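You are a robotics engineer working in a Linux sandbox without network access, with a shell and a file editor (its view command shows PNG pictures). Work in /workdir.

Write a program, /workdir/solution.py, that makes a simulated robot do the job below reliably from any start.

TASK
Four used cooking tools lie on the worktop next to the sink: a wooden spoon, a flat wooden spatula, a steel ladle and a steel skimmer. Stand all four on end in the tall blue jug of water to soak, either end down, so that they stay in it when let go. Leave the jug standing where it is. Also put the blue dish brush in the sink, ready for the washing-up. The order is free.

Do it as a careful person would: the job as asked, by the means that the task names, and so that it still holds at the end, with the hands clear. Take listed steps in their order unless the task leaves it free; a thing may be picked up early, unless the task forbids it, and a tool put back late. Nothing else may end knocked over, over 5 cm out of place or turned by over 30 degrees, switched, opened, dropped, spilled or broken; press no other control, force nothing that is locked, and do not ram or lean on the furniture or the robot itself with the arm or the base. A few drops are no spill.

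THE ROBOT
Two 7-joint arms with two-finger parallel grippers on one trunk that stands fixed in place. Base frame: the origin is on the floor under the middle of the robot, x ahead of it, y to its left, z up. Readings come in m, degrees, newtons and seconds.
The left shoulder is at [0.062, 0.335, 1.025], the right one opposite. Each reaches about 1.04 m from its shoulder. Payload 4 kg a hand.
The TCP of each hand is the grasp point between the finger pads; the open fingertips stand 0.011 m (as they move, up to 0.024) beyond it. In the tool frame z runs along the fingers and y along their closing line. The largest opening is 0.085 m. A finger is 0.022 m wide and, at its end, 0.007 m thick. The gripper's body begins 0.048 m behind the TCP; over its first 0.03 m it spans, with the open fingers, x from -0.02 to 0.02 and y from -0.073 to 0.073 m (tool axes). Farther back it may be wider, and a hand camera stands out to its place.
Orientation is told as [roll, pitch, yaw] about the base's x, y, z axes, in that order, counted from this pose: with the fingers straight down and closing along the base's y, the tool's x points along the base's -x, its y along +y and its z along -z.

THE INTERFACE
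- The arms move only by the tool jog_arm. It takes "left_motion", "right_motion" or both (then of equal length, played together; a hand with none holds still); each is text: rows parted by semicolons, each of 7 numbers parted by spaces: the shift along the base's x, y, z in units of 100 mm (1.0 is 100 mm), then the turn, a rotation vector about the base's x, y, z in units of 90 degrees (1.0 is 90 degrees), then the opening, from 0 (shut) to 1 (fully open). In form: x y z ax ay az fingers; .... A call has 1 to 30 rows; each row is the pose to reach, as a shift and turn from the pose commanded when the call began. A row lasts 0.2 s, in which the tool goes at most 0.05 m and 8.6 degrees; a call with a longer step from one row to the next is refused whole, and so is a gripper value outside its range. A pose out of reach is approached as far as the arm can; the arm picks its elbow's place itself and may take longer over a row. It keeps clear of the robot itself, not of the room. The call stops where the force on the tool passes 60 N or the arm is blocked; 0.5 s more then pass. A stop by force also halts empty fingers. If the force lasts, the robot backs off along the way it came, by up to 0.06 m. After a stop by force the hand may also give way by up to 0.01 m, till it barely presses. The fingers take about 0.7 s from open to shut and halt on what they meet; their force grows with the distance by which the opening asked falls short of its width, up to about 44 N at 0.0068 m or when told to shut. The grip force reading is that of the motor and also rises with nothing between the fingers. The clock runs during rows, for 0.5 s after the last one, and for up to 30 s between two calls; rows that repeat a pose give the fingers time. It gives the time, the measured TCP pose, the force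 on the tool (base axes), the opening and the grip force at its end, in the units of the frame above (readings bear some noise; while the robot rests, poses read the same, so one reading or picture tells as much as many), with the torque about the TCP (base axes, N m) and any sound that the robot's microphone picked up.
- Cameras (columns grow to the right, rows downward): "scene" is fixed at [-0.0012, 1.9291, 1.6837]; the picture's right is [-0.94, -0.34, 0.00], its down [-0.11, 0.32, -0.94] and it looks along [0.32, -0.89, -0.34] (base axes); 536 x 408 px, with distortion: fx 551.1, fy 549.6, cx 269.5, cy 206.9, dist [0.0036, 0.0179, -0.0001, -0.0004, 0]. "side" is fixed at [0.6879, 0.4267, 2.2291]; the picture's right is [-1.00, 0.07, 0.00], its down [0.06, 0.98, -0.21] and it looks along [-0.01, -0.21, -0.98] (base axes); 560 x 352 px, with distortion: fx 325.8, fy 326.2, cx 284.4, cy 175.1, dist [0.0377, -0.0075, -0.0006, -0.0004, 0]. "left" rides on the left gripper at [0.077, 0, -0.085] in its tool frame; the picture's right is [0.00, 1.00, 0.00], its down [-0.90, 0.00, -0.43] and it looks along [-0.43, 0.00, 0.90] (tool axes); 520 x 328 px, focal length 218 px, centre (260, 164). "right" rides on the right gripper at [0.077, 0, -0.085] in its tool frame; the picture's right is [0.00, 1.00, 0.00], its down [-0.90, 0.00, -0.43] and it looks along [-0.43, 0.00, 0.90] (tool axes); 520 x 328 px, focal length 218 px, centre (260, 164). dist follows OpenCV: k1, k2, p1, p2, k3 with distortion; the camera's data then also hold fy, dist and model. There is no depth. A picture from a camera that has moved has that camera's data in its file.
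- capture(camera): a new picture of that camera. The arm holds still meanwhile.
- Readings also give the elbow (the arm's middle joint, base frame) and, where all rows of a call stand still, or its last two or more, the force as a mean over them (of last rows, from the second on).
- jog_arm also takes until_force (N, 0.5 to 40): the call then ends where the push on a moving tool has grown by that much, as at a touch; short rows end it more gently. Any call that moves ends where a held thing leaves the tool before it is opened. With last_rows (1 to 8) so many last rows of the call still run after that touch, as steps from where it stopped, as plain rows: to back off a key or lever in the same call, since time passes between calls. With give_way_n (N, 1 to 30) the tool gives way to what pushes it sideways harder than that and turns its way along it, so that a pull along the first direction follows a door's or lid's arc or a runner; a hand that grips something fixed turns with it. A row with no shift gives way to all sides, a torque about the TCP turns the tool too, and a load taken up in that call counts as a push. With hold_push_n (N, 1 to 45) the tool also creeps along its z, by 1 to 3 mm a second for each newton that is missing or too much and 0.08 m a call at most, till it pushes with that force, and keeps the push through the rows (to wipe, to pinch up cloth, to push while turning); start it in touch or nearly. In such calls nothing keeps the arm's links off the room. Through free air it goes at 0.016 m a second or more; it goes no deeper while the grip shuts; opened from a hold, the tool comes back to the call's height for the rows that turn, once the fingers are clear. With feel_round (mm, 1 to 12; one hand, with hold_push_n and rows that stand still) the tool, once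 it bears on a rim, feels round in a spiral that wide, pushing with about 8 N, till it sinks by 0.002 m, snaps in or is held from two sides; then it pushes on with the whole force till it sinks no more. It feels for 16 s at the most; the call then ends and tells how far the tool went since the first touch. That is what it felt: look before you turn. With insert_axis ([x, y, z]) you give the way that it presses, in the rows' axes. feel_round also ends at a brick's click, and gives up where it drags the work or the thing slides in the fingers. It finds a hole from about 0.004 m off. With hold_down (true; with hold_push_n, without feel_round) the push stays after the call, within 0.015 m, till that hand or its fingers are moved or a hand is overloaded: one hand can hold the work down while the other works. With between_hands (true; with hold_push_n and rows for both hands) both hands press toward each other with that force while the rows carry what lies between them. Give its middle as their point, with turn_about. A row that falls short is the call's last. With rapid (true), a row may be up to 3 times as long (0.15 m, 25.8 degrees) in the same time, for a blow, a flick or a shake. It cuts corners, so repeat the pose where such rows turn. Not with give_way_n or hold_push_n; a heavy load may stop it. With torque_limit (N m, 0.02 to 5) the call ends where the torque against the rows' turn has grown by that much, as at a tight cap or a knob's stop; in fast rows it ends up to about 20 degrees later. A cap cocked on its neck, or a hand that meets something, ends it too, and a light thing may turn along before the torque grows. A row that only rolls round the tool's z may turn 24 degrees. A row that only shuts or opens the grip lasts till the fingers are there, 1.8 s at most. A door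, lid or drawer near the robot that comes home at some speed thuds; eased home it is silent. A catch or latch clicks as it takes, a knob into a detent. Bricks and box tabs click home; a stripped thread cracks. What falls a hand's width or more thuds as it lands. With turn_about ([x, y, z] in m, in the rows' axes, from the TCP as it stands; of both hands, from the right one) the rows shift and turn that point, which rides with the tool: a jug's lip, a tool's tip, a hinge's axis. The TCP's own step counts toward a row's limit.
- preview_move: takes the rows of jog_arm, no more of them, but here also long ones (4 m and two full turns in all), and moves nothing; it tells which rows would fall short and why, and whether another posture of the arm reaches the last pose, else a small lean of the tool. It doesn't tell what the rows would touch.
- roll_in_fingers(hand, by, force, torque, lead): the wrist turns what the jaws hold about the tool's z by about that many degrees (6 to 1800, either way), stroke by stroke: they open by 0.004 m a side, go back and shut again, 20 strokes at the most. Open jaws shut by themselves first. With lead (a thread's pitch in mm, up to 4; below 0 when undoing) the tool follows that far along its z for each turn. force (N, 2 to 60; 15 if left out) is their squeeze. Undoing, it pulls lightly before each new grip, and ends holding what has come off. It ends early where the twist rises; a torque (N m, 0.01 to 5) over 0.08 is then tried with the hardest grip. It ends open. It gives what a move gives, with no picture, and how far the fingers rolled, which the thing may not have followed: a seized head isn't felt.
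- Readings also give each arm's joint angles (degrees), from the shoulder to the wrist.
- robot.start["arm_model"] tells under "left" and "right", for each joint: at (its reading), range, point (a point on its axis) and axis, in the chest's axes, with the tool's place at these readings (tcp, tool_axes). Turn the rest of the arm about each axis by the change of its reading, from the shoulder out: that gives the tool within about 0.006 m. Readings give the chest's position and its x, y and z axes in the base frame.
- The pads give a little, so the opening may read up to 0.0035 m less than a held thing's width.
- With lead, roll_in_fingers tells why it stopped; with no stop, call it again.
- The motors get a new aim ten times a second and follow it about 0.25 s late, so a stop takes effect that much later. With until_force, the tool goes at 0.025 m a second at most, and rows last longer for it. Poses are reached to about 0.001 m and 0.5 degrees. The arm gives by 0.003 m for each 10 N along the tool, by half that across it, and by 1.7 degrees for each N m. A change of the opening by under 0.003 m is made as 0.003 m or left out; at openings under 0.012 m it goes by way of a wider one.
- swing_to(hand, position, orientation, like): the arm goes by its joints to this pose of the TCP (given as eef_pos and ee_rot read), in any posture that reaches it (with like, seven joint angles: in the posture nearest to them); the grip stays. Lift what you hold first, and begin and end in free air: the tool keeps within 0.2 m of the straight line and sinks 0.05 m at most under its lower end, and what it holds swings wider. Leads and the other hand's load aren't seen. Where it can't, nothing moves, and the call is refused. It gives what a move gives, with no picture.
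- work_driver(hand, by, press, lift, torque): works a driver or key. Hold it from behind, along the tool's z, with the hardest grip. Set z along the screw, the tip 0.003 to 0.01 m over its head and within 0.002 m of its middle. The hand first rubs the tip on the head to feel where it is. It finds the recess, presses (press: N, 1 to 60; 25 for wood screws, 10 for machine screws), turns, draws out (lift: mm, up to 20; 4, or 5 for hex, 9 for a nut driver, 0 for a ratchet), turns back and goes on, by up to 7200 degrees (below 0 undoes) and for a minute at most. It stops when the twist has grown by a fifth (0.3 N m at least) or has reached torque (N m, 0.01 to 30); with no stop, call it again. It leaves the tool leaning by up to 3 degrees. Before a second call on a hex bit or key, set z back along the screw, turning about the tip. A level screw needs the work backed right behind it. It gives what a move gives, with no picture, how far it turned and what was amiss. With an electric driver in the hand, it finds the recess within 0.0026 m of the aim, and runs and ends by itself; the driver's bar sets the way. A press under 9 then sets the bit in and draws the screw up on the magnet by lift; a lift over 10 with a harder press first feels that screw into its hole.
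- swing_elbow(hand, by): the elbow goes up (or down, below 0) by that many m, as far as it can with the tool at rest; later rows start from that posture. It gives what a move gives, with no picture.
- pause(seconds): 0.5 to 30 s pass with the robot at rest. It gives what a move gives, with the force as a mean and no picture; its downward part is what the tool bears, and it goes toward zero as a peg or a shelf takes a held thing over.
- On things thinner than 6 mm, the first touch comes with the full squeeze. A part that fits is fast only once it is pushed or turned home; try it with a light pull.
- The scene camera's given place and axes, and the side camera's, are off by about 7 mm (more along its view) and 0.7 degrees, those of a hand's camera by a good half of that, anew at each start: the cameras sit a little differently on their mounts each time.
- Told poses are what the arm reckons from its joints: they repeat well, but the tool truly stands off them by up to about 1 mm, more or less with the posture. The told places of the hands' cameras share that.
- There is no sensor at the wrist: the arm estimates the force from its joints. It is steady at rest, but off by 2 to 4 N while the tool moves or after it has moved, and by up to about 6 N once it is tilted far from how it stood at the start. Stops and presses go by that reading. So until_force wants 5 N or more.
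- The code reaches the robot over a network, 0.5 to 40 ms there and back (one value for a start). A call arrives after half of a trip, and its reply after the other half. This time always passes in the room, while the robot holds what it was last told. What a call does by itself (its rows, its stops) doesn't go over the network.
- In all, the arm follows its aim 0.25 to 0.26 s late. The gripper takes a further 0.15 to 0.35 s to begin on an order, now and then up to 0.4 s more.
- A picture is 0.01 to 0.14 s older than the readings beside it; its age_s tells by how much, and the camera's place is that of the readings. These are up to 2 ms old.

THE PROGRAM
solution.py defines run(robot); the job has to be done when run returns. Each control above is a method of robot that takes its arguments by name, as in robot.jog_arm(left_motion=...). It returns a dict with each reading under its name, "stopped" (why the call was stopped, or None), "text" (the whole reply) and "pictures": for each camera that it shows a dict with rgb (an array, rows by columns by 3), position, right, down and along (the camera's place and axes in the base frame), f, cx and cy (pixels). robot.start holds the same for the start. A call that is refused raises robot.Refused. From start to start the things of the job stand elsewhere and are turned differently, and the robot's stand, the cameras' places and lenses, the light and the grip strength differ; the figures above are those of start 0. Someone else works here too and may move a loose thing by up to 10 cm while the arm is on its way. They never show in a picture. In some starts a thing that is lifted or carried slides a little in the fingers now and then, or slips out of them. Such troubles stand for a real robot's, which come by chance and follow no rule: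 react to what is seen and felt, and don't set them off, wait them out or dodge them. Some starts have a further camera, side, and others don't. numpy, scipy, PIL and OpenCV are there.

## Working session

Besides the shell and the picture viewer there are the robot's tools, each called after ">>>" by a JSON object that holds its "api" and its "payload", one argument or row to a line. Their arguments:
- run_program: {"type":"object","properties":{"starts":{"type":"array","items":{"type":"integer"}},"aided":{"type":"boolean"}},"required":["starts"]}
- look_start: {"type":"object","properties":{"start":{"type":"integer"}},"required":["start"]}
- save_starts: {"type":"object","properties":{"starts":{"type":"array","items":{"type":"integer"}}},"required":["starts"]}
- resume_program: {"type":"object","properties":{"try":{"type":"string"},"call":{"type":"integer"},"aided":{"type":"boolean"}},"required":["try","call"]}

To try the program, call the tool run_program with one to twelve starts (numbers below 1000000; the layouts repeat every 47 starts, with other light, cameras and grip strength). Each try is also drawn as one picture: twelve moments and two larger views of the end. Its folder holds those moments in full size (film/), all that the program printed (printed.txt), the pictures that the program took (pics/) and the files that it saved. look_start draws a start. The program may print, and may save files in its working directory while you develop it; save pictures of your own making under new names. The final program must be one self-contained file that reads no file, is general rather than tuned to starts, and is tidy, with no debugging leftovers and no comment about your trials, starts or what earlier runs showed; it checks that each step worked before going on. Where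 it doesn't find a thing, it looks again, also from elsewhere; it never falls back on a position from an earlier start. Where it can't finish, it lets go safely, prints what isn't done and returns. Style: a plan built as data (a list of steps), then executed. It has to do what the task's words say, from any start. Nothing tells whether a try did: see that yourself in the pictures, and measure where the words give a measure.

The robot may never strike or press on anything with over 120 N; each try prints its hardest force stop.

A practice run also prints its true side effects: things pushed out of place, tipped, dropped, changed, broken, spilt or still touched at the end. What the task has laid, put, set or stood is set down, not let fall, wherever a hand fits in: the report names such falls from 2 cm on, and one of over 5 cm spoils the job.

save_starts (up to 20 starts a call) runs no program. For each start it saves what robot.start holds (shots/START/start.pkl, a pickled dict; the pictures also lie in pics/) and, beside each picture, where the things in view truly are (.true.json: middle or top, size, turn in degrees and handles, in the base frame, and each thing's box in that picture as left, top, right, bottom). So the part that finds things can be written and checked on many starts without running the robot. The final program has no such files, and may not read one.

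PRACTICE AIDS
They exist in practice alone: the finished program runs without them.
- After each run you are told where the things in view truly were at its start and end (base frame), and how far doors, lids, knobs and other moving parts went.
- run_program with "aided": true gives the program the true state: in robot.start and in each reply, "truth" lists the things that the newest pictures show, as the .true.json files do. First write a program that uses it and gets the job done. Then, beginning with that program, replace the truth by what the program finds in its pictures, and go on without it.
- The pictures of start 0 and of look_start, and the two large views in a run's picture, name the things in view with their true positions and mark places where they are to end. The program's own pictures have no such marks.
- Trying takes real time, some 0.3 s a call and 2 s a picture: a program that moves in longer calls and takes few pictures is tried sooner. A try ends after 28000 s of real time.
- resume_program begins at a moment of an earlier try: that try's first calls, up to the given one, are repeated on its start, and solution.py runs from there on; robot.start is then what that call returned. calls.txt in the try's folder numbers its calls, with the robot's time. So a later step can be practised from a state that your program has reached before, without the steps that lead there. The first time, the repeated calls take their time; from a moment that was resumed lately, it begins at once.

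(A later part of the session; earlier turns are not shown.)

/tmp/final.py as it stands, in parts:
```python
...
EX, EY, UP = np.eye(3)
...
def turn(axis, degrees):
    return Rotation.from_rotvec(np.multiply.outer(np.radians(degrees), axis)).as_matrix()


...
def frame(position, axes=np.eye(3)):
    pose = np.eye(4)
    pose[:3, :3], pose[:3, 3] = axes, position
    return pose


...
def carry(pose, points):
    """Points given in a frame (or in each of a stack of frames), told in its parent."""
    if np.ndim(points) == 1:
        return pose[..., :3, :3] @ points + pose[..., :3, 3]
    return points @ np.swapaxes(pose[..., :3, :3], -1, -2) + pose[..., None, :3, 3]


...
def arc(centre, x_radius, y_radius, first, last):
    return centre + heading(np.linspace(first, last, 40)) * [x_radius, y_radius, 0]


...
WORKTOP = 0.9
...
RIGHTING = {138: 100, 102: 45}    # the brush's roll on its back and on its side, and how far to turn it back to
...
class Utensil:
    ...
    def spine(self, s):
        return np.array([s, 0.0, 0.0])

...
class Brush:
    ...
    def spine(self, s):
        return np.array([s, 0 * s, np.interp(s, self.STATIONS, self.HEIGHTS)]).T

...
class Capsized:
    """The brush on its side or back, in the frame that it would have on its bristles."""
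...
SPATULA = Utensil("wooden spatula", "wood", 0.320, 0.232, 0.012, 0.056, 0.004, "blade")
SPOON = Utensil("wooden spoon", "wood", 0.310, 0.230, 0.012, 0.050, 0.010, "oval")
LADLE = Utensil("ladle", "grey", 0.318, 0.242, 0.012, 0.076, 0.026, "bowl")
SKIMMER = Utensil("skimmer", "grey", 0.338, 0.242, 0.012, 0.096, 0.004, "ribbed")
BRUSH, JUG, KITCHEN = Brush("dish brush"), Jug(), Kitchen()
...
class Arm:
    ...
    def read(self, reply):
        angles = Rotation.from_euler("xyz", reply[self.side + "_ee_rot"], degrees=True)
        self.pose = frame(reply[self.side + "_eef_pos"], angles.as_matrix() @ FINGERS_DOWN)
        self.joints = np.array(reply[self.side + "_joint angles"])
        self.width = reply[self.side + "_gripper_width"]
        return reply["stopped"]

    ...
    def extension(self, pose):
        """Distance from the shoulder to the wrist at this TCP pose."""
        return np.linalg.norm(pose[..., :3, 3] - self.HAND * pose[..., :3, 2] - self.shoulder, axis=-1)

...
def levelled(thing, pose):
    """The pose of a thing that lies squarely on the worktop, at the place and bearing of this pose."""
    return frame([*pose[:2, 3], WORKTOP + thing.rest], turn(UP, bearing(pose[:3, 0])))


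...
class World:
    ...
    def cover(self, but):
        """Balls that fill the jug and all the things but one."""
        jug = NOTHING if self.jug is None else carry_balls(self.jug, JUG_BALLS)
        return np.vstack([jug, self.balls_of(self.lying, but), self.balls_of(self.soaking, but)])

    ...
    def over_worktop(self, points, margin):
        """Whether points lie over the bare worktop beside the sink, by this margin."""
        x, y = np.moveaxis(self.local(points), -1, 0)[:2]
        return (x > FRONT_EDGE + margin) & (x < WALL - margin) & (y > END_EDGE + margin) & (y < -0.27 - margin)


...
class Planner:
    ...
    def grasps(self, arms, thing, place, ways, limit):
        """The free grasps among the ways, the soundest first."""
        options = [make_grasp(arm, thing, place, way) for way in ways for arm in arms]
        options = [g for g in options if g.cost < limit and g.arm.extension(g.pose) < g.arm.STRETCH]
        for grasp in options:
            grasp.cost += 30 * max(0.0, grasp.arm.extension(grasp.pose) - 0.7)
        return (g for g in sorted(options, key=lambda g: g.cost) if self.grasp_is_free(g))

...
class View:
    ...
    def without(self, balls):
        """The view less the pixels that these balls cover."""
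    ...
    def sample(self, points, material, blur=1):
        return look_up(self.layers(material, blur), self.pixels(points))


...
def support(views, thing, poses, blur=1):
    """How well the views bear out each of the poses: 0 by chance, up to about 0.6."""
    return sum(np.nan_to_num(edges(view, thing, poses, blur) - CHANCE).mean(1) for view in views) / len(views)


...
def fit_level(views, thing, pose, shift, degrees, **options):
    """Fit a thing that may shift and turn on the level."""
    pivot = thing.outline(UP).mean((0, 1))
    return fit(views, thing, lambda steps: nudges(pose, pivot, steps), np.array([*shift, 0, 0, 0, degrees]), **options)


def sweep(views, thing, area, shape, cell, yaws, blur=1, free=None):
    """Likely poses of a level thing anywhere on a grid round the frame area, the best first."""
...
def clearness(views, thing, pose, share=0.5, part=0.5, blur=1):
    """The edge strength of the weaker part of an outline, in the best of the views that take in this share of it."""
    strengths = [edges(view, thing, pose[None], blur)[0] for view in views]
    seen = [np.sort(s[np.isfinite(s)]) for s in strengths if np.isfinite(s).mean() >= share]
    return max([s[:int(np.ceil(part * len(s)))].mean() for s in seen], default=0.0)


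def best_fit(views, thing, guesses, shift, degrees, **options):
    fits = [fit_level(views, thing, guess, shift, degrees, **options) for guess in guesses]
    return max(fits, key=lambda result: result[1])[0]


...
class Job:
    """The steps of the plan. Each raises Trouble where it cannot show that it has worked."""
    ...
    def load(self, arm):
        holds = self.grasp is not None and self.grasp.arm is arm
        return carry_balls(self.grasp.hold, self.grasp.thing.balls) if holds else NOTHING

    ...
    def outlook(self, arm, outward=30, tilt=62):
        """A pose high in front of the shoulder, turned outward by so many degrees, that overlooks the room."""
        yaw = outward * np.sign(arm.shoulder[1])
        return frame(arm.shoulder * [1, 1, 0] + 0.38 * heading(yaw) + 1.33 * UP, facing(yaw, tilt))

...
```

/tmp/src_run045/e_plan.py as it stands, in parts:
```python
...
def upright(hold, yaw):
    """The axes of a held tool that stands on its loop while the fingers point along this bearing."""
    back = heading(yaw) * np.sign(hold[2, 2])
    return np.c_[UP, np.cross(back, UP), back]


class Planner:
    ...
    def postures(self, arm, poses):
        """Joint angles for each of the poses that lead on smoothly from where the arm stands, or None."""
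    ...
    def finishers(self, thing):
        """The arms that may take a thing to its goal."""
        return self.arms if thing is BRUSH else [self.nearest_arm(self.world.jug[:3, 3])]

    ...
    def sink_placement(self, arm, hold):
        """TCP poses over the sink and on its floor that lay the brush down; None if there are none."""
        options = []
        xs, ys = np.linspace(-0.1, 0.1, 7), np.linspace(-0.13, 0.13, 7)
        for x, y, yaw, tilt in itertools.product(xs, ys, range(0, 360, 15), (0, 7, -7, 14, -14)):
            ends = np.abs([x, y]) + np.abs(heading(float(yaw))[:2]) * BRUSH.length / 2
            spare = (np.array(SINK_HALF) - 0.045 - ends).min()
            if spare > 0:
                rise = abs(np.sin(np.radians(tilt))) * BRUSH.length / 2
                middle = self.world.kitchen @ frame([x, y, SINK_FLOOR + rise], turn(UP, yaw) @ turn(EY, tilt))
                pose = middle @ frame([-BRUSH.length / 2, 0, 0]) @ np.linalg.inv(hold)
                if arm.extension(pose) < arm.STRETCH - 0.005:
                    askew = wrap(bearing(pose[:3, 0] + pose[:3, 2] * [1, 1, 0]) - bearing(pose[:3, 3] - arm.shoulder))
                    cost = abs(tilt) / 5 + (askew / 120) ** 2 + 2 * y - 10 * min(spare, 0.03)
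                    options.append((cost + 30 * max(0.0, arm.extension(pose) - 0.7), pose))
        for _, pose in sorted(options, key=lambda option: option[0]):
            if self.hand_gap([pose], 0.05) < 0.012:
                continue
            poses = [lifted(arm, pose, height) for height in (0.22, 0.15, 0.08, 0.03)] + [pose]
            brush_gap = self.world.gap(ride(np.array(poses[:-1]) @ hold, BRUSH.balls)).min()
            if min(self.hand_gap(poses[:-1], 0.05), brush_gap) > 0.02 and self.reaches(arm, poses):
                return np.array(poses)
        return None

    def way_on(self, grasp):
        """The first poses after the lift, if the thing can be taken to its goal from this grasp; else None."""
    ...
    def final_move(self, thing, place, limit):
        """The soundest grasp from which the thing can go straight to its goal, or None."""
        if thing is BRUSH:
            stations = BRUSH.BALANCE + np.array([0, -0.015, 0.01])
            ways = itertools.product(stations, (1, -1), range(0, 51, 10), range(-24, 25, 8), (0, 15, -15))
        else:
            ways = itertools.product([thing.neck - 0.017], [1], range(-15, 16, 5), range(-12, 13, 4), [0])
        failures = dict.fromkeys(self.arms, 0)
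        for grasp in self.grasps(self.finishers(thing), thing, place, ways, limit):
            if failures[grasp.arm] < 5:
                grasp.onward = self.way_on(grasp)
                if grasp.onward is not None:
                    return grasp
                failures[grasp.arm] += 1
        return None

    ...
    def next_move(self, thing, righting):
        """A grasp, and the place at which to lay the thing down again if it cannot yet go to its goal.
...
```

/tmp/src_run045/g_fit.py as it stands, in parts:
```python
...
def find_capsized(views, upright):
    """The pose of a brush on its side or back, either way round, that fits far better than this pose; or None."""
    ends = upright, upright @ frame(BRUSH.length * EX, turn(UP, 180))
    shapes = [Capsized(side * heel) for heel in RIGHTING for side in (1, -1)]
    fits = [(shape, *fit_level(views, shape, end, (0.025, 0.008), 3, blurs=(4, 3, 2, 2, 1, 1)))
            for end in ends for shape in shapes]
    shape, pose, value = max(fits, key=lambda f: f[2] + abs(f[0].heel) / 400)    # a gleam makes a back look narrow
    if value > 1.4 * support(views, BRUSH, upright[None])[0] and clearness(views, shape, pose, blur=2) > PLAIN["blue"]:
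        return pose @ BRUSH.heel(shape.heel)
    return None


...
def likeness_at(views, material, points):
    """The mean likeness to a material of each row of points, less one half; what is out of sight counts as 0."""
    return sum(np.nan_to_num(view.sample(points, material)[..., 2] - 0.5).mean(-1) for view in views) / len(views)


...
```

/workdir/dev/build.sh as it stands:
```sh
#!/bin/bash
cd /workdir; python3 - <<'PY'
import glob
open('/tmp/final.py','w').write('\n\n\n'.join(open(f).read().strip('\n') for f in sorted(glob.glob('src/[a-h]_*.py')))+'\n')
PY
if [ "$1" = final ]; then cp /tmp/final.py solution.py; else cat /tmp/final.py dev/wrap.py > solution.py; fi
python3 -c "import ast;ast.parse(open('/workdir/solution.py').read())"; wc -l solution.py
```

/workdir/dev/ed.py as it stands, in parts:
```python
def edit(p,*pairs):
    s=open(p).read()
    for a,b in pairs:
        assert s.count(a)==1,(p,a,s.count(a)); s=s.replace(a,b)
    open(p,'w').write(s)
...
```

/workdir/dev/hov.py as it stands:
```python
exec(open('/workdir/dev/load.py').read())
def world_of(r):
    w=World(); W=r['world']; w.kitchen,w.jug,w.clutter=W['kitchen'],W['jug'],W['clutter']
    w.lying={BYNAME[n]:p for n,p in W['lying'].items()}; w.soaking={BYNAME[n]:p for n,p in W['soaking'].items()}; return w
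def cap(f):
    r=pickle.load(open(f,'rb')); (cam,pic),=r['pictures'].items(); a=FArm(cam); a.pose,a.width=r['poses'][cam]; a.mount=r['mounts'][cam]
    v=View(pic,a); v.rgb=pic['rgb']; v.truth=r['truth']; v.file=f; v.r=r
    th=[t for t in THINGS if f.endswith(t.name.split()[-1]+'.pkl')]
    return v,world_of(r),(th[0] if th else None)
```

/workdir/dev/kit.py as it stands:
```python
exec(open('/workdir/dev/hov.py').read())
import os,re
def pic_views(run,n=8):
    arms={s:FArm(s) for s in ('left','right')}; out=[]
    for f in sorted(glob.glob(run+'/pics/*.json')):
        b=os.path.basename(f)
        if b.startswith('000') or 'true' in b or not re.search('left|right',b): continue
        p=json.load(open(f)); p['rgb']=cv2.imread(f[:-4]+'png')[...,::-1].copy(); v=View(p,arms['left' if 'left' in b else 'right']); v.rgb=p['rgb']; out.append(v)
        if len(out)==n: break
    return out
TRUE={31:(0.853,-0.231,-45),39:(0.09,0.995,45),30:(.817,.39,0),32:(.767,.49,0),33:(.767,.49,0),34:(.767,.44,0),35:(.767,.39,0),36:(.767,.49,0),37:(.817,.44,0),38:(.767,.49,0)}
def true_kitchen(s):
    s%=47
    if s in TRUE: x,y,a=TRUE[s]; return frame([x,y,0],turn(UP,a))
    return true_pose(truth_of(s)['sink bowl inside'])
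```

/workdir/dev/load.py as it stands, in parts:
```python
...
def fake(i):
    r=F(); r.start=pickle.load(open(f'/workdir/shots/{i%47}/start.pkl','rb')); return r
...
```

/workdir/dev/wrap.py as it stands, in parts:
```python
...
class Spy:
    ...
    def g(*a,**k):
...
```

```bash
cd /workdir && cat > /tmp/b2.py <<'EOF'
import sys
exec(open('/workdir/dev/kit.py').read())
import warnings; warnings.simplefilter('ignore')
rows=pickle.load(open('/tmp/brows.pkl','rb'))
sets=[[f] for f,t in rows if '_look_' in f]; near=[f for f,t in rows if '_near_' in f]
sets+=[near[k:k+4] for k in range(0,len(near),4)]
# survey sets with an upright brush
for run in sorted(glob.glob('runs/04[035]_start*')): sets.append(sorted(glob.glob(run+'/cap_*_near.pkl'))[:4])
out=[]
for fs in sets[int(sys.argv[1])::2]:
    C=[cap(f) for f in fs]; world=C[-1][1]; T=C[-1][0].truth['dish brush']
    for v,_,_ in C: v.arm.mount=C[-1][0].r['mounts'][v.arm.side]
    views=[v.without(world.cover(BRUSH)) for v,_,_ in C]; thing=BRUSH
    guesses = [levelled(thing, world.lying[thing])] if thing in world.lying else []
    area = world.kitchen @ frame([0, -0.63, WORKTOP + thing.rest])
    guesses += sweep(views, thing, area, (380, 440), 0.002, np.arange(0, 360, 3), free=lambda grid: world.over_worktop(grid, -0.06))[:5]
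    up = best_fit(views, thing, guesses, (0.012, 0.004), 1.5)
    ends = up, up @ frame(BRUSH.length * EX, turn(UP, 180))
    shapes = [Capsized(side * heel) for heel in RIGHTING for side in (1, -1)]
    fits = [(shape.heel, *fit_level(views, shape, end, (0.025, 0.008), 3, blurs=(4, 3, 2, 2, 1, 1))) for end in ends for shape in shapes]
    out.append(dict(fs=fs,T=T,up=up,fits=fits))
pickle.dump(out,open('/tmp/bf%s.pkl'%sys.argv[1],'wb'))
EOF
cat > /tmp/b3.py <<'EOF'
exec(open('/workdir/dev/kit.py').read())
import warnings; warnings.simplefilter('ignore')
D=pickle.load(open('/tmp/bf0.pkl','rb'))+pickle.load(open('/tmp/bf1.pkl','rb')); rows=[]
head=np.vstack([arc([0.224,0,0.03],r,r,0,351)[::5] for r in (0.005,0.012)])
for d in D:
    C=[cap(f) for f in d['fs']]; world=C[-1][1]
    for v,_,_ in C: v.arm.mount=C[-1][0].r['mounts'][v.arm.side]
    views=[v.without(world.cover(BRUSH)) for v,_,_ in C]; up=d['up']
    heel,pose,value=max(d['fits'],key=lambda f:f[2]+abs(f[0])/400)
    blue=np.nanmean([v.sample(carry(up[None],head),'blue')[0,:,2] for v in views])
    rows.append((d['T']['tilt'],len(views),clearness(views,BRUSH,up),blue,value/support(views,BRUSH,up[None])[0],clearness(views,Capsized(heel),pose,blur=2),heel,d['fs'][0][5:]))
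rows.sort()
pickle.dump(rows,open('/tmp/brows2.pkl','wb'))
A=np.array([r[:7] for r in rows],float)
for lo,hi in ((0,40),(40,120),(120,146),(146,181)):
    B=A[(A[:,0]>=lo)&(A[:,0]<hi)]; print(lo,hi,len(B),'\n min',np.nanmin(B,0)[2:6],'\n med',np.nanmedian(B,0)[2:6],'\n max',np.nanmax(B,0)[2:6])
for r in rows:
    now=r[2]<0.5 and r[4]>1.4 and r[5]>0.33
    if now!=(r[0]>40) or (r[0]<40 and not r[3]>0.8): print(np.round(r[:7],2),r[7])
EOF
export OMP_NUM_THREADS=1; (python3 /tmp/b2.py 0 & python3 /tmp/b2.py 1; wait); python3 /tmp/b3.py
```

```text
0 40 116 
 min [0.434 0.927 0.595 0.461] 
 med [0.596 1.    0.962 0.672] 
 max [0.699 1.    1.248 0.741]
40 120 31 
 min [0.001 0.    2.158 0.513] 
 med [0.026 0.116 3.985 0.716] 
 max [0.479 0.513 4.583 0.753]
120 146 60 
 min [0.056 0.    1.166 0.483] 
 med [0.14  0.037 2.245 0.664] 
 max [0.496 0.74  3.731 0.76 ]
146 181 15 
 min [0.257 0.    1.158 0.561] 
 med [0.375 0.059 1.248 0.642] 
 max [0.576 0.289 1.437 0.676]
[  0.     1.     0.53    nan   0.81   0.46 138.  ] 024_start116/cap_009_look_brush.pkl
[  0.     1.     0.55    nan   0.79   0.46 138.  ] 040_start116/cap_009_look_brush.pkl
[   0.      1.      0.56     nan    1.25    0.69 -138.  ] 027_start99/cap_015_look_brush.pkl
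[  0.     1.     0.62    nan   0.75   0.47 138.  ] 027_start116/cap_009_look_brush.pkl
[   0.      1.      0.63     nan    1.12    0.69 -102.  ] 040_start69/cap_009_look_brush.pkl
[ 142.      1.      0.45    0.2     1.17    0.67 -138.  ] 032_start47/cap_011_look_brush.pkl
[ 147.      1.      0.44    0.      1.26    0.68 -138.  ] 045_start81/cap_017_look_brush.pkl
[ 147.      4.      0.37    0.12    1.16    0.58 -138.  ] 045_start81/cap_013_near_brush.pkl
[167.     1.     0.28   0.29   1.28   0.56 138.  ] 045_start81/cap_019_look_brush.pkl
[ 167.      1.      0.3     0.24    1.27    0.57 -138.  ] 045_start81/cap_024_look_brush.pkl
[ 167.      1.      0.4     0.      1.23    0.64 -138.  ] 045_start81/cap_036_look_brush.pkl
[ 167.      4.      0.38    0.24    1.22    0.66 -138.  ] 045_start81/cap_020_near_brush.pkl
[ 169.      1.      0.58     nan    1.19    0.66 -138.  ] 032_start47/cap_036_look_brush.pkl
[ 169.      4.      0.34    0.14    1.29    0.63 -138.  ] 032_start47/cap_032_near_brush.pkl
[ 170.      1.      0.38    0.02    1.25    0.65 -138.  ] 045_start81/cap_028_look_brush.pkl
[ 170.      1.      0.38    0.      1.23    0.62 -138.  ] 045_start81/cap_032_look_brush.pkl
[ 170.      1.      0.38    0.26    1.26    0.65 -138.  ] 045_start81/cap_026_look_brush.pkl
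[ 170.      1.      0.4     0.04    1.23    0.64 -138.  ] 045_start81/cap_030_look_brush.pkl
[ 171.      1.      0.26    0.05    1.39    0.61 -138.  ] 045_start81/cap_038_look_brush.pkl
[ 171.      1.      0.37    0.      1.25    0.63 -138.  ] 045_start81/cap_034_look_brush.pkl
```

```bash
cd /workdir && python3 - <<'EOF'
exec(open('dev/ed.py').read())
edit('src/g_fit.py',
('''    """The pose of a brush on its side or back, either way round, that fits far better than this pose; or None."""
''','''    """The pose of a brush on its side or back, if it shows its bristles or fits far better than this pose; or None."""
    head = carry(upright[None], arc(BRUSH.spine(0.224), 0.01, 0.01, 0, 351))
    least = 0 if likeness_at(views, "blue", head)[0] < 0 else 1.4 * support(views, BRUSH, upright[None])[0]
'''),
('''    if value > 1.4 * support(views, BRUSH, upright[None])[0] and clearness(''','''    if value > least and clearness('''))
EOF
cat dev/plantest.py; cat > /tmp/p1.py <<'EOF'
import sys
exec(open('/workdir/dev/kit.py').read())
src=open('src/e_plan.py').read()
def setup(s):
    job=Job(fake(0)); w=job.world
    run=[r for r in sorted(glob.glob('runs/0*_start*')) if int(r.split('start')[1])%47==s and glob.glob(r+'/cap_009_look_brush.pkl')]
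    if not run: return None
    _,W,_=cap(run[-1]+'/cap_009_look_brush.pkl'); w.kitchen,w.jug,w.lying,w.clutter=W.kitchen,W.jug,W.lying,W.clutter
    for a in job.arms: a.joints=job.planner.postures(a,[job.outlook(a)])[0]; a.pose=job.outlook(a)
    return job
for s in range(40)[int(sys.argv[1])::2]:
    out=[]
    for tilts in ('(0, 7, -7, 14, -14)','(0, 7, -7)'):
        exec(src.replace('(0, 7, -7, 14, -14)',tilts)); job=setup(s)
        if job is None or BRUSH not in job.world.lying: break
        try: g,spot=job.planner.next_move(BRUSH,True)
        except NoWay: out.append('NOWAY'); continue
        if spot is not None: out.append('relay'); continue
        P=job.planner.sink_placement(g.arm,g.hold); out.append('%s %s tilt%.0f'%(g.arm.side[0],np.round(g.way,2),np.degrees(np.arcsin((P[-1]@g.hold)[2,0]))))
    if out and (out[0]!=out[1] or 'tilt' in out[0] and abs(float(out[0].split('tilt')[1]))>1): print(s,*out,sep=' | ')
EOF
export OMP_NUM_THREADS=1; (python3 /tmp/p1.py 0 & python3 /tmp/p1.py 1; wait)
```

```text
exec(open('/workdir/dev/load.py').read())
for i in map(int,sys.argv[1:]):
    r=fake(i); T=truth_of(i)
    arms=[Arm(r,'left'),Arm(r,'right')]; w=World(); w.kitchen=true_pose(T['sink bowl inside']); w.jug=true_pose(T['enamel jug'])
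    w.lying={th:true_pose(T[n]) for n,th in BYNAME.items()}; P=Planner(w,arms)
    for a in arms:
        s=np.sign(a.shoulder[1]); a.pose=frame(a.shoulder*[1,1,0]+0.38*heading(25.*s)+1.33*UP,facing(25*s,62)); a.joints=P.postures(a,[a.pose])[0]
    out=[]; t0=time.time()
    for th in (BRUSH,SPATULA,LADLE,SKIMMER,SPOON):
        s=th.name.split()[-1]+':'
        try:
            for k in range(3):
                g,pose=P.next_move(th); s+=' %s(%.3f %d p%d r%d s%d fg%.0f c%.1f)'%(g.arm.side[0],*g.way,1000*g.floor_gap,g.cost)
                if pose is None: break
                w.lying[th]=pose; s+='>'
            del w.lying[th]
            if th is not BRUSH:
                st=g.onward[-1]; s+=' st%s a%d'%(w.local(st[:3,3]).round(2),wrap(bearing(w.jug[:3,3]-carry(st,CAMERA_PLACE))-bearing(st[:3,2])))
                ps=P.insertion(g.arm,th,g.hold); fin=ps[-1]@g.hold; d=heading(bearing(fin[:3,0]))
                ch=P.postures(g.arm,[g.pose,*g.onward]); keep=g.arm.joints; g.arm.joints=ch[-1]; c2=P.postures(g.arm,ps); rt=P.route(g.arm,c2[0],carry_balls(g.hold,th.balls)); g.arm.joints=keep
                s+=' rt%s dq%d'%(rt and len(rt),np.abs(c2[0]-ch[-1]).max())
                s+=' [a%d l%d r%.1f]'%(wrap(bearing(d)-bearing(w.jug[:3,3]-g.arm.shoulder)),round(np.degrees(np.arccos(fin[2,0]))),P.insertion_risk(th,g.hold,ps))
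                w.soaking[th]=leaning(w.jug,np.array([[bearing(d),0,bearing(fin[:3,2])]]))[0]
        except Trouble as e: s+=' FAIL'; w.lying.pop(th,None)
        out.append(s)
    print(i,'r=%.2f'%min(np.linalg.norm((w.jug[:3,3]-a.shoulder)[:2]) for a in arms),'%.0fs'%(time.time()-t0),' | '.join(out),flush=True)
6 | l [  0.15   1.    50.   -16.   -15.  ] tilt-7 | l [  0.15   1.    50.   -16.   -15.  ] tilt-7
18 | l [  0.15   1.    50.   -24.     0.  ] tilt-7 | l [  0.15   1.    50.   -24.     0.  ] tilt-7
11 | r [0.16 1.   0.   0.   0.  ] tilt-14 | NOWAY
```

```bash
cd /workdir && cat > /tmp/p2.py <<'EOF'
import sys
sys.argv=['',0]
exec(open('/tmp/p1.py').read().split('for s in range(40)')[0])
job=setup(11); P=job.planner; place=job.world.lying[BRUSH]
stations = BRUSH.BALANCE + np.array([0, -0.015, 0.01])
ways = itertools.product(stations, (1, -1), range(0, 51, 10), range(-24, 25, 8), (0, 15, -15))
for k,g in enumerate(itertools.islice(P.grasps(job.arms,BRUSH,place,ways,5.0),45)):
    t0=time.time(); R=P.sink_placement(g.arm,g.hold)
    print(k,g.arm.side[0],np.round(g.way,3),'%.2f'%g.cost,None if R is None else 'tilt%.0f ext%.3f'%(np.degrees(np.arcsin((R[-1]@g.hold)[2,0])),g.arm.extension(R[-1])),'%.1fs'%(time.time()-t0))
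EOF
OMP_NUM_THREADS=1 python3 /tmp/p2.py; grep -h -B3 "in sink" runs/0[2-4]*_start*/log.txt | grep felt | awk -F'[][]' '{split($2,a," "); print a[3]}' | sort -n | uniq -c | tr '\n' ';'
```

```text
0 r [0.16 1.   0.   0.   0.  ] 0.00 tilt-14 ext0.709 0.1s
1 r [0.17 1.   0.   0.   0.  ] 0.04 None 0.1s
2 r [ 0.16  1.   10.    0.    0.  ] 0.08 tilt14 ext0.702 0.1s
3 r [0.145 1.    0.    0.    0.   ] 0.09 tilt-14 ext0.722 0.1s
4 r [ 0.17  1.   10.    0.    0.  ] 0.12 tilt14 ext0.709 0.1s
5 r [0.16 1.   0.   8.   0.  ] 0.16 None 0.1s
6 r [ 0.145  1.    10.     0.     0.   ] 0.17 tilt14 ext0.704 0.1s
7 r [ 0.16 -1.    0.    0.    0.  ] 0.20 tilt-14 ext0.702 0.1s
8 r [0.17 1.   0.   8.   0.  ] 0.20 tilt-14 ext0.719 0.1s
9 r [ 0.17 -1.    0.    0.    0.  ] 0.24 tilt-14 ext0.700 0.1s
10 r [ 0.16  1.   10.    8.    0.  ] 0.24 tilt14 ext0.706 0.1s
11 r [ 0.145  1.     0.    -8.     0.   ] 0.25 tilt-14 ext0.709 0.1s
12 r [0.145 1.    0.    8.    0.   ] 0.25 tilt-14 ext0.713 0.1s
13 r [ 0.16 -1.   10.    0.    0.  ] 0.28 tilt-7 ext0.696 0.1s
14 r [ 0.17  1.   10.    8.    0.  ] 0.28 tilt14 ext0.715 0.1s
15 r [ 0.16  1.   10.   -8.    0.  ] 0.28 tilt14 ext0.705 0.1s
16 r [ 0.145 -1.     0.     0.     0.   ] 0.29 tilt-14 ext0.716 0.1s
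17 r [ 0.17  1.   10.   -8.    0.  ] 0.31 tilt14 ext0.715 0.1s
18 r [ 0.17 -1.   10.    0.    0.  ] 0.32 tilt-0 ext0.717 0.1s
19 r [ 0.16  1.   20.    0.    0.  ] 0.33 tilt7 ext0.692 0.1s
20 r [ 0.145  1.    10.     8.     0.   ] 0.34 tilt14 ext0.693 0.1s
21 r [ 0.16 -1.    0.   -8.    0.  ] 0.36 tilt-14 ext0.692 0.1s
22 r [ 0.17  1.   20.    0.    0.  ] 0.37 tilt7 ext0.700 0.1s
23 r [ 0.16 -1.    0.    8.    0.  ] 0.37 tilt-14 ext0.691 0.1s
24 r [ 0.145 -1.    10.     0.     0.   ] 0.37 tilt-7 ext0.703 0.1s
25 r [ 0.17 -1.    0.   -8.    0.  ] 0.40 tilt-7 ext0.716 0.1s
26 r [ 0.145  1.    10.    -8.     0.   ] 0.41 tilt14 ext0.691 0.1s
27 r [ 0.145  1.    20.     0.     0.   ] 0.42 tilt7 ext0.699 0.1s
28 r [ 0.17 -1.    0.    8.    0.  ] 0.42 tilt-7 ext0.708 0.1s
29 r [ 0.16 -1.   10.   -8.    0.  ] 0.44 tilt0 ext0.720 0.1s
30 r [ 0.16 -1.   10.    8.    0.  ] 0.44 tilt0 ext0.714 0.1s
31 r [ 0.145 -1.     0.    -8.     0.   ] 0.45 tilt-14 ext0.704 0.1s
32 r [ 0.145 -1.     0.     8.     0.   ] 0.45 tilt-14 ext0.705 0.1s
33 r [ 0.17 -1.   10.   -8.    0.  ] 0.48 tilt0 ext0.705 0.1s
34 r [ 0.16  1.   20.    8.    0.  ] 0.49 tilt7 ext0.695 0.1s
35 r [ 0.17 -1.   10.    8.    0.  ] 0.49 tilt0 ext0.705 0.1s
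36 r [ 0.16 -1.   20.    0.    0.  ] 0.53 tilt0 ext0.684 0.1s
37 r [ 0.17  1.   20.    8.    0.  ] 0.53 tilt7 ext0.704 0.1s
38 r [ 0.145 -1.    10.    -8.     0.   ] 0.54 tilt-7 ext0.692 0.1s
39 r [ 0.145 -1.    10.     8.     0.   ] 0.54 tilt-7 ext0.691 0.1s
40 r [ 0.16  1.   20.   -8.    0.  ] 0.56 tilt7 ext0.694 0.1s
41 r [ 0.17  1.   20.   -8.    0.  ] 0.56 tilt7 ext0.703 0.1s
42 r [ 0.17 -1.   20.    0.    0.  ] 0.57 tilt-0 ext0.699 0.1s
43 r [ 0.145  1.    20.     8.     0.   ] 0.60 tilt0 ext0.716 0.1s
44 r [ 0.145 -1.    20.     0.     0.   ] 0.62 tilt0 ext0.698 0.1s
      4 6.;      3 7.;      1 12.;      1 13.;      1 18.;      1 19.;      1 20.;      1 21.;      3 24.;      1 25.;      1 26.;      1 28.;      1 30.;      6 31.;     32 32.;      6 33.;      1 35.;      1 51.;      1 56.;      1 57.;
```

```bash
cd /workdir && python3 - <<'EOF'
exec(open('dev/ed.py').read())
edit('src/e_plan.py',
('(0, 7, -7, 14, -14)','(0, 7, -7)'),
('''        failures = dict.fromkeys(self.arms, 0)
        for grasp in self.grasps(self.finishers(thing), thing, place, ways, limit):
            if failures[grasp.arm] < 5:
                grasp.onward = self.way_on(grasp)
                if grasp.onward is not None:
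                    return grasp
                failures[grasp.arm] += 1
''','''        failures = []
        for grasp in self.grasps(self.finishers(thing), thing, place, ways, limit):
            kind = (grasp.arm, *grasp.way[1:3])
            if failures.count(kind) < (2 if thing is BRUSH else 1):
                grasp.onward = self.way_on(grasp)
                if grasp.onward is not None:
                    return grasp
                failures.append(kind)
'''))
EOF
cat > /tmp/p3.py <<'EOF'
import sys
exec(open('/tmp/p1.py').read().split('for s in range(40)')[0])
old=open('/tmp/src_run045/e_plan.py').read()
for s in range(40)[int(sys.argv[1])::2]:
    res=[]
    for code in (old,src):
        exec(code); job=setup(s); out=[]
        if job is None: print(s,'no data'); break
        for th in (BRUSH,SPATULA,LADLE,SKIMMER,SPOON):
            if th not in job.world.lying: continue
            t0=time.time()
            try:
                g,spot=job.planner.next_move(th,True); d='%s %s%s%s'%(th.name.split()[-1],g.arm.side[0],np.round(g.way,2),'' if spot is None else 'relay')
                del job.world.lying[th]
            except NoWay: d=th.name+' NOWAY'
            out.append((d,time.time()-t0))
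        res.append(out)
    else:
        for (a,ta),(b,tb) in zip(*res):
            if a!=b or tb>ta+2 or 'NOWAY' in b: print(s,a,'%.1fs'%ta,'->',b,'%.1fs'%tb,flush=True)
EOF
export OMP_NUM_THREADS=1; (python3 /tmp/p3.py 0 & python3 /tmp/p3.py 1; wait)
```

```text
5 no data
11 brush r[0.16 1.   0.   0.   0.  ] 0.3s -> brush r[ 0.16 -1.   10.    0.    0.  ] 0.7s
0 wooden spatula NOWAY 14.7s -> wooden spatula NOWAY 14.7s
26 brush r[  0.14  -1.     5.   -40.     0.  ]relay 13.6s -> brush r[  0.14  -1.     5.   -40.     0.  ]relay 17.4s
```

```bash
cd /workdir && dev/build.sh && sed -n 34,38p runs/045_start81/calls.txt | cut -c1-120
```

```text
1962 solution.py
34 80.1 s jog_arm
35 81.9 s swing_to
36 83.6 s jog_arm
37 87.8 s swing_to
38 92.0 s swing_to
```

>>> {"api": "resume_program", "payload": {
  "try": "045_start81",
  "call": 37,
  "aided": true
}}

```text
start 81: the program ran to its end; ended at 686 s after 258 calls; force stops 0; side effects: none; picture: runs/046_start81/film.png
truly, at the start (base frame, m): wooden spoon middle [0.667, 0.028, 0.904], turned 0.0 degrees; enamel jug middle [0.984, -0.313, 0.995], turned 14.0 degrees; wooden spatula middle [0.557, -0.027, 0.904], turned 0.0 degrees; ladle middle [0.675, -0.349, 0.913], turned 158.0 degrees; skimmer middle [0.577, -0.308, 0.902], turned 0.0 degrees; dish brush middle [0.802, -0.037, 0.92], turned -97.0 degrees; sink bowl inside top [0.767, 0.44, 0.73], turned -90.0 degrees
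truly, at the end (base frame, m): wooden spoon middle [0.975, -0.319, 1.052], turned -150.0 degrees; enamel jug middle [0.984, -0.313, 0.995], turned 14.0 degrees; wooden spatula middle [0.982, -0.334, 1.053], turned -112.0 degrees; ladle middle [0.963, -0.346, 1.052], turned -163.0 degrees; skimmer middle [0.941, -0.34, 1.06], turned -36.0 degrees; dish brush middle [0.769, 0.319, 0.75], turned 15.0 degrees; sink bowl inside top [0.767, 0.44, 0.73], turned -90.0 degrees
truly, parts that move: tap lever turns from 0 (shut) to 40 (open) degrees: -0 at the start, -0 to -0 on the way, -0 at the end; tap spout turns from 0 (shut) to 60 (open) degrees: 0 at the start, 0 to 0 on the way, 0 at the end
calls 258 pics 56 t 686.1 troubles: {'skimmer slipped out of fingers': 1, 'skimmer is not where it was': 1}
```

>>> {"api": "run_program", "payload": {
  "starts": [199],
  "aided": true
}}

```text
start 199: the program ran to its end; ended at 393 s after 170 calls; force stops 0; side effects: none; picture: runs/047_start199/film.png
truly, at the start (base frame, m): wooden spoon middle [0.562, -0.381, 0.904], turned -45.0 degrees; enamel jug middle [0.656, -0.777, 0.995], turned 129.0 degrees; wooden spatula middle [0.445, -0.342, 0.904], turned -45.0 degrees; ladle middle [0.302, -0.653, 0.913], turned 113.0 degrees; skimmer middle [0.261, -0.555, 0.902], turned -45.0 degrees; dish brush middle [0.632, -0.583, 0.92], turned -118.0 degrees; sink bowl inside top [0.924, -0.161, 0.73], turned -135.0 degrees
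truly, at the end (base frame, m): wooden spoon middle [0.656, -0.782, 1.049], turned -179.0 degrees; enamel jug middle [0.655, -0.778, 0.995], turned 128.0 degrees; wooden spatula middle [0.697, -0.79, 1.054], turned -82.0 degrees; ladle middle [0.684, -0.774, 1.052], turned -39.0 degrees; skimmer middle [0.671, -0.77, 1.063], turned 128.0 degrees; dish brush middle [0.865, -0.217, 0.75], turned 165.0 degrees; sink bowl inside top [0.924, -0.161, 0.73], turned -135.0 degrees
truly, parts that move: tap lever turns from 0 (shut) to 40 (open) degrees: -0 at the start, -0 to -0 on the way, -0 at the end; tap spout turns from 0 (shut) to 60 (open) degrees: 0 at the start, 0 to 0 on the way, 0 at the end
calls 170 pics 39 t 392.7 troubles: {}
```

```bash
cd /workdir && sed -n 4,42p runs/046_start81/log.txt | grep -v "jug \[\|spatula\|spoon\|ladle\|skimmer" | cut -c1-170; echo; grep -n "TROUBLE\|move\|truth\|SEARCH\|advance" runs/045_start77/log.txt | uniq -f3 | cut -c1-170 | sed -n 3,48p
```

```text
  16   111 p8     lying brush search [24.  0.  0.] yaw2 tilt147 c0.06 2.3s
  16   111 p8     move brush left [ 0.14  1.   35.    0.   30.  ] relay to [-0.047 -0.377  0.912] heel -138->-138 4.8s
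  19   135 p9     lying brush search [11. -1. -1.] yaw-0 tilt147 c0.23 0.9s
  19   135 p9     move brush left [ 0.11  1.   30.    8.   15.  ] relay to [-0.022 -0.334  0.913] heel -138->-100 4.7s
  20   143 p9     route 4 [ -8.  57. -14.  18. -19.  88.  60.] [ -2.  61. -11.  25. -16.  76.  73.] False 0.0s
  25   147 p10    still True [11. -1. -1.] yaw-0 tilt147
  27   151 p10    felt [-4.  1. 11.] [-0.2, 0.0, 0.8]
  29   155 p10    taken w 0.0238 44.9
  29   155 p10    route 4 [ -2.  62. -13.  26. -14.  75.  73.] [ 29.  36.  16.  94.  85. -25. -13.] True 0.1s
  32   159 p10     REFUSED swing_to it found no way there; nothing moved [ 32.  40.  30.  80. 104. -33. -43.] [ -5.3  46.9 -38.8  62.9  33.1  31.4  52. ]
  34   163 p10     REFUSED swing_to it found no way there; nothing moved [ 19.  36.   0.  94.  90. -17. -12.] [ -8.9  46.4 -46.1  78.9  48.1  18.7  45.5]
  37   171 p10    felt [ 0. -1. 29.] [-1.9, -0.6, 0.8]
  40   175 p10  advance brush False
  40   175 p10    move brush left [ 0.16  1.   10.   16.    0.  ]  0.6s
  44   183 p11     (truth: dish brush [0.853, 0.152, 0.914] -> [0.744, -0.026, 0.916] -103.0 100 )
  44   183 p11    lying brush search [ 4. -2.  0.] yaw-0 tilt100 c0.34 0.9s
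  44   183 p11    move brush right [ 0.16 -1.   20.    0.    0.  ] relay to [-0.04  -0.376  0.907] heel -102->-45 6.3s
  48   201 p12    still True [ 4. -2.  0.] yaw-0 tilt100
  50   207 p12    felt [-0.  0.  6.] [-2.3, -0.2, 1.4]
  52   211 p12    taken w 0.0121 44.7
  52   211 p12    route 2 [ 11.  59. -14.  29.  -6.  83.  61.] [ -1.  32. -18. 111.  30. -21.  65.] True 0.0s
  56   223 p12    felt [-0. -1. 45.] [-0.5, -1.5, 1.0]
  59   228 p12  advance brush False
  59   228 p12    move brush left [ 0.16  1.   20.   16.    0.  ]  1.0s
  62   238 p13     (truth: dish brush [0.744, -0.026, 0.916] -> [0.667, -0.064, 0.92] -63.0 4 )
  62   238 p13    lying brush search [1. 2. 0.] yaw0 tilt4 c0.59 0.7s
  62   238 p13    move brush left [ 0.17  1.   20.    0.    0.  ]  0.7s
  65   243 p14    still True [1. 2. 0.] yaw0 tilt4
  69   251 p14    taken w 0.0172 44.7
  73   267 p14    felt [-0. -0. 32.] [0.5, 0.6, 2.0]
  77   276 p14    route 3 [  3.  52.   1.  40.   5.  69. -18.] [ -9.  12.   0. 117.  -0.  11.   0.] False 0.0s
  81   282 p15    in sink True
  81   282 p15  advance brush True

19:  39    96 p11  advance brush True
21:  42   104 p12    move spatula right [0.22 1.   0.   0.   0.  ]  0.3s
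23:  45   112 p13    move spatula right [0.22 1.   0.   0.   0.  ]  0.3s
28:  54   126 p14  TROUBLE in advance the wooden spatula slipped out of the fingers
29:  55   128 p14  SEARCH spatula
33:  66   149 p19    move spatula right [0.22 1.   0.   0.   0.  ]  0.2s
35:  69   157 p20    move spatula right [0.22 1.   0.   0.   0.  ]  0.2s
40:  78   173 p21  TROUBLE in advance the wooden spatula slipped out of the fingers
41:  79   175 p21  SEARCH spatula
45:  90   196 p26    move spatula right [0.22 1.   5.   0.   0.  ]  0.3s
47:  93   205 p27  TROUBLE in advance there is no way to take the wooden spatula
49:  96   226 p28    move ladle right [0.22 1.   0.   0.   0.  ]  0.3s
51:  99   234 p29    move ladle right [0.22 1.   0.   0.   0.  ]  0.3s
62: 124   286 p34  advance ladle True
64: 126   287 p35    move spatula right [0.19 1.   0.   0.   0.  ] relay to [-0.154 -0.971  0.902] heel 0->0 2.6s
66: 129   298 p36    move spatula right [0.19 1.   0.   0.   0.  ] relay to [-0.154 -0.971  0.902] heel 0->0 2.5s
71: 142   326 p37  advance spatula False
72: 146   336 p38     (truth: wooden spatula [0.651, -0.053, 0.906] -> [0.715, -0.428, 0.902] -20.0 90 )
74: 146   336 p38    move spatula right [0.22 1.   0.   0.   0.  ]  0.2s
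76: 149   343 p39    move spatula right [0.22 1.   0.   0.   0.  ]  0.3s
81: 158   358 p40  TROUBLE in advance the wooden spatula slipped out of the fingers
82: 159   360 p40  SEARCH spatula
86: 170   381 p45    move spatula right [0.22 1.   0.   0.   0.  ]  0.3s
88: 173   388 p46    move spatula right [0.22 1.   0.   0.   0.  ]  0.3s
101: 198   441 p51  advance spatula True
103: 200   442 p52    move skimmer right [0.22 1.   0.   0.   0.  ]  0.3s
105: 203   450 p53    move skimmer right [0.22 1.   0.   0.   0.  ]  0.2s
110: 212   467 p54  TROUBLE in advance the skimmer slipped out of the fingers
111: 213   469 p54  SEARCH skimmer
115: 224   492 p59    move skimmer right [0.1 1.  5.  0.  0. ] relay to [-0.178 -0.709  0.902] heel 0->0 2.5s
117: 226   500 p60    move skimmer right [0.1 1.  5.  0.  0. ] relay to [-0.18  -0.709  0.902] heel 0->0 2.6s
119: 229   508 p61  TROUBLE in advance the skimmer is not where it was
121: 233   517 p62    move skimmer right [0.1 1.  5.  0.  0. ] relay to [-0.18  -0.709  0.902] heel 0->0 2.6s
123: 235   525 p63    move skimmer right [0.1 1.  5.  0.  0. ] relay to [-0.182 -0.709  0.902] heel 0->0 2.5s
126: 241   542 p63  TROUBLE in advance the skimmer slipped out of the fingers
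127: 242   544 p63  SEARCH skimmer
131: 253   564 p68    move skimmer right [0.06 1.   0.   0.   0.  ] relay to [-0.232 -0.709  0.902] heel 0->0 2.6s
133: 256   574 p69    move skimmer right [0.06 1.   0.   0.   0.  ] relay to [-0.232 -0.709  0.902] heel 0->0 2.6s
138: 269   601 p70  advance skimmer False
139: 273   610 p71     (truth: skimmer [0.796, -0.142, 0.904] -> [0.597, -0.147, 0.902] -4.0 90 )
141: 273   610 p71    move skimmer right [0.22 1.   0.   0.   0.  ]  0.3s
143: 276   618 p72    move skimmer right [0.22 1.   0.   0.   0.  ]  0.3s
157: 301   670 p77  advance skimmer True
159: 303   672 p78    move spoon left [ 0.21  1.    0.   -8.    0.  ] relay to [-0.218 -0.615  0.905] heel 0->0 2.5s
161: 307   686 p79    move spoon left [ 0.21  1.    0.   -8.    0.  ] relay to [-0.221 -0.615  0.905] heel 0->0 2.5s
166: 320   712 p80  advance spoon False
```

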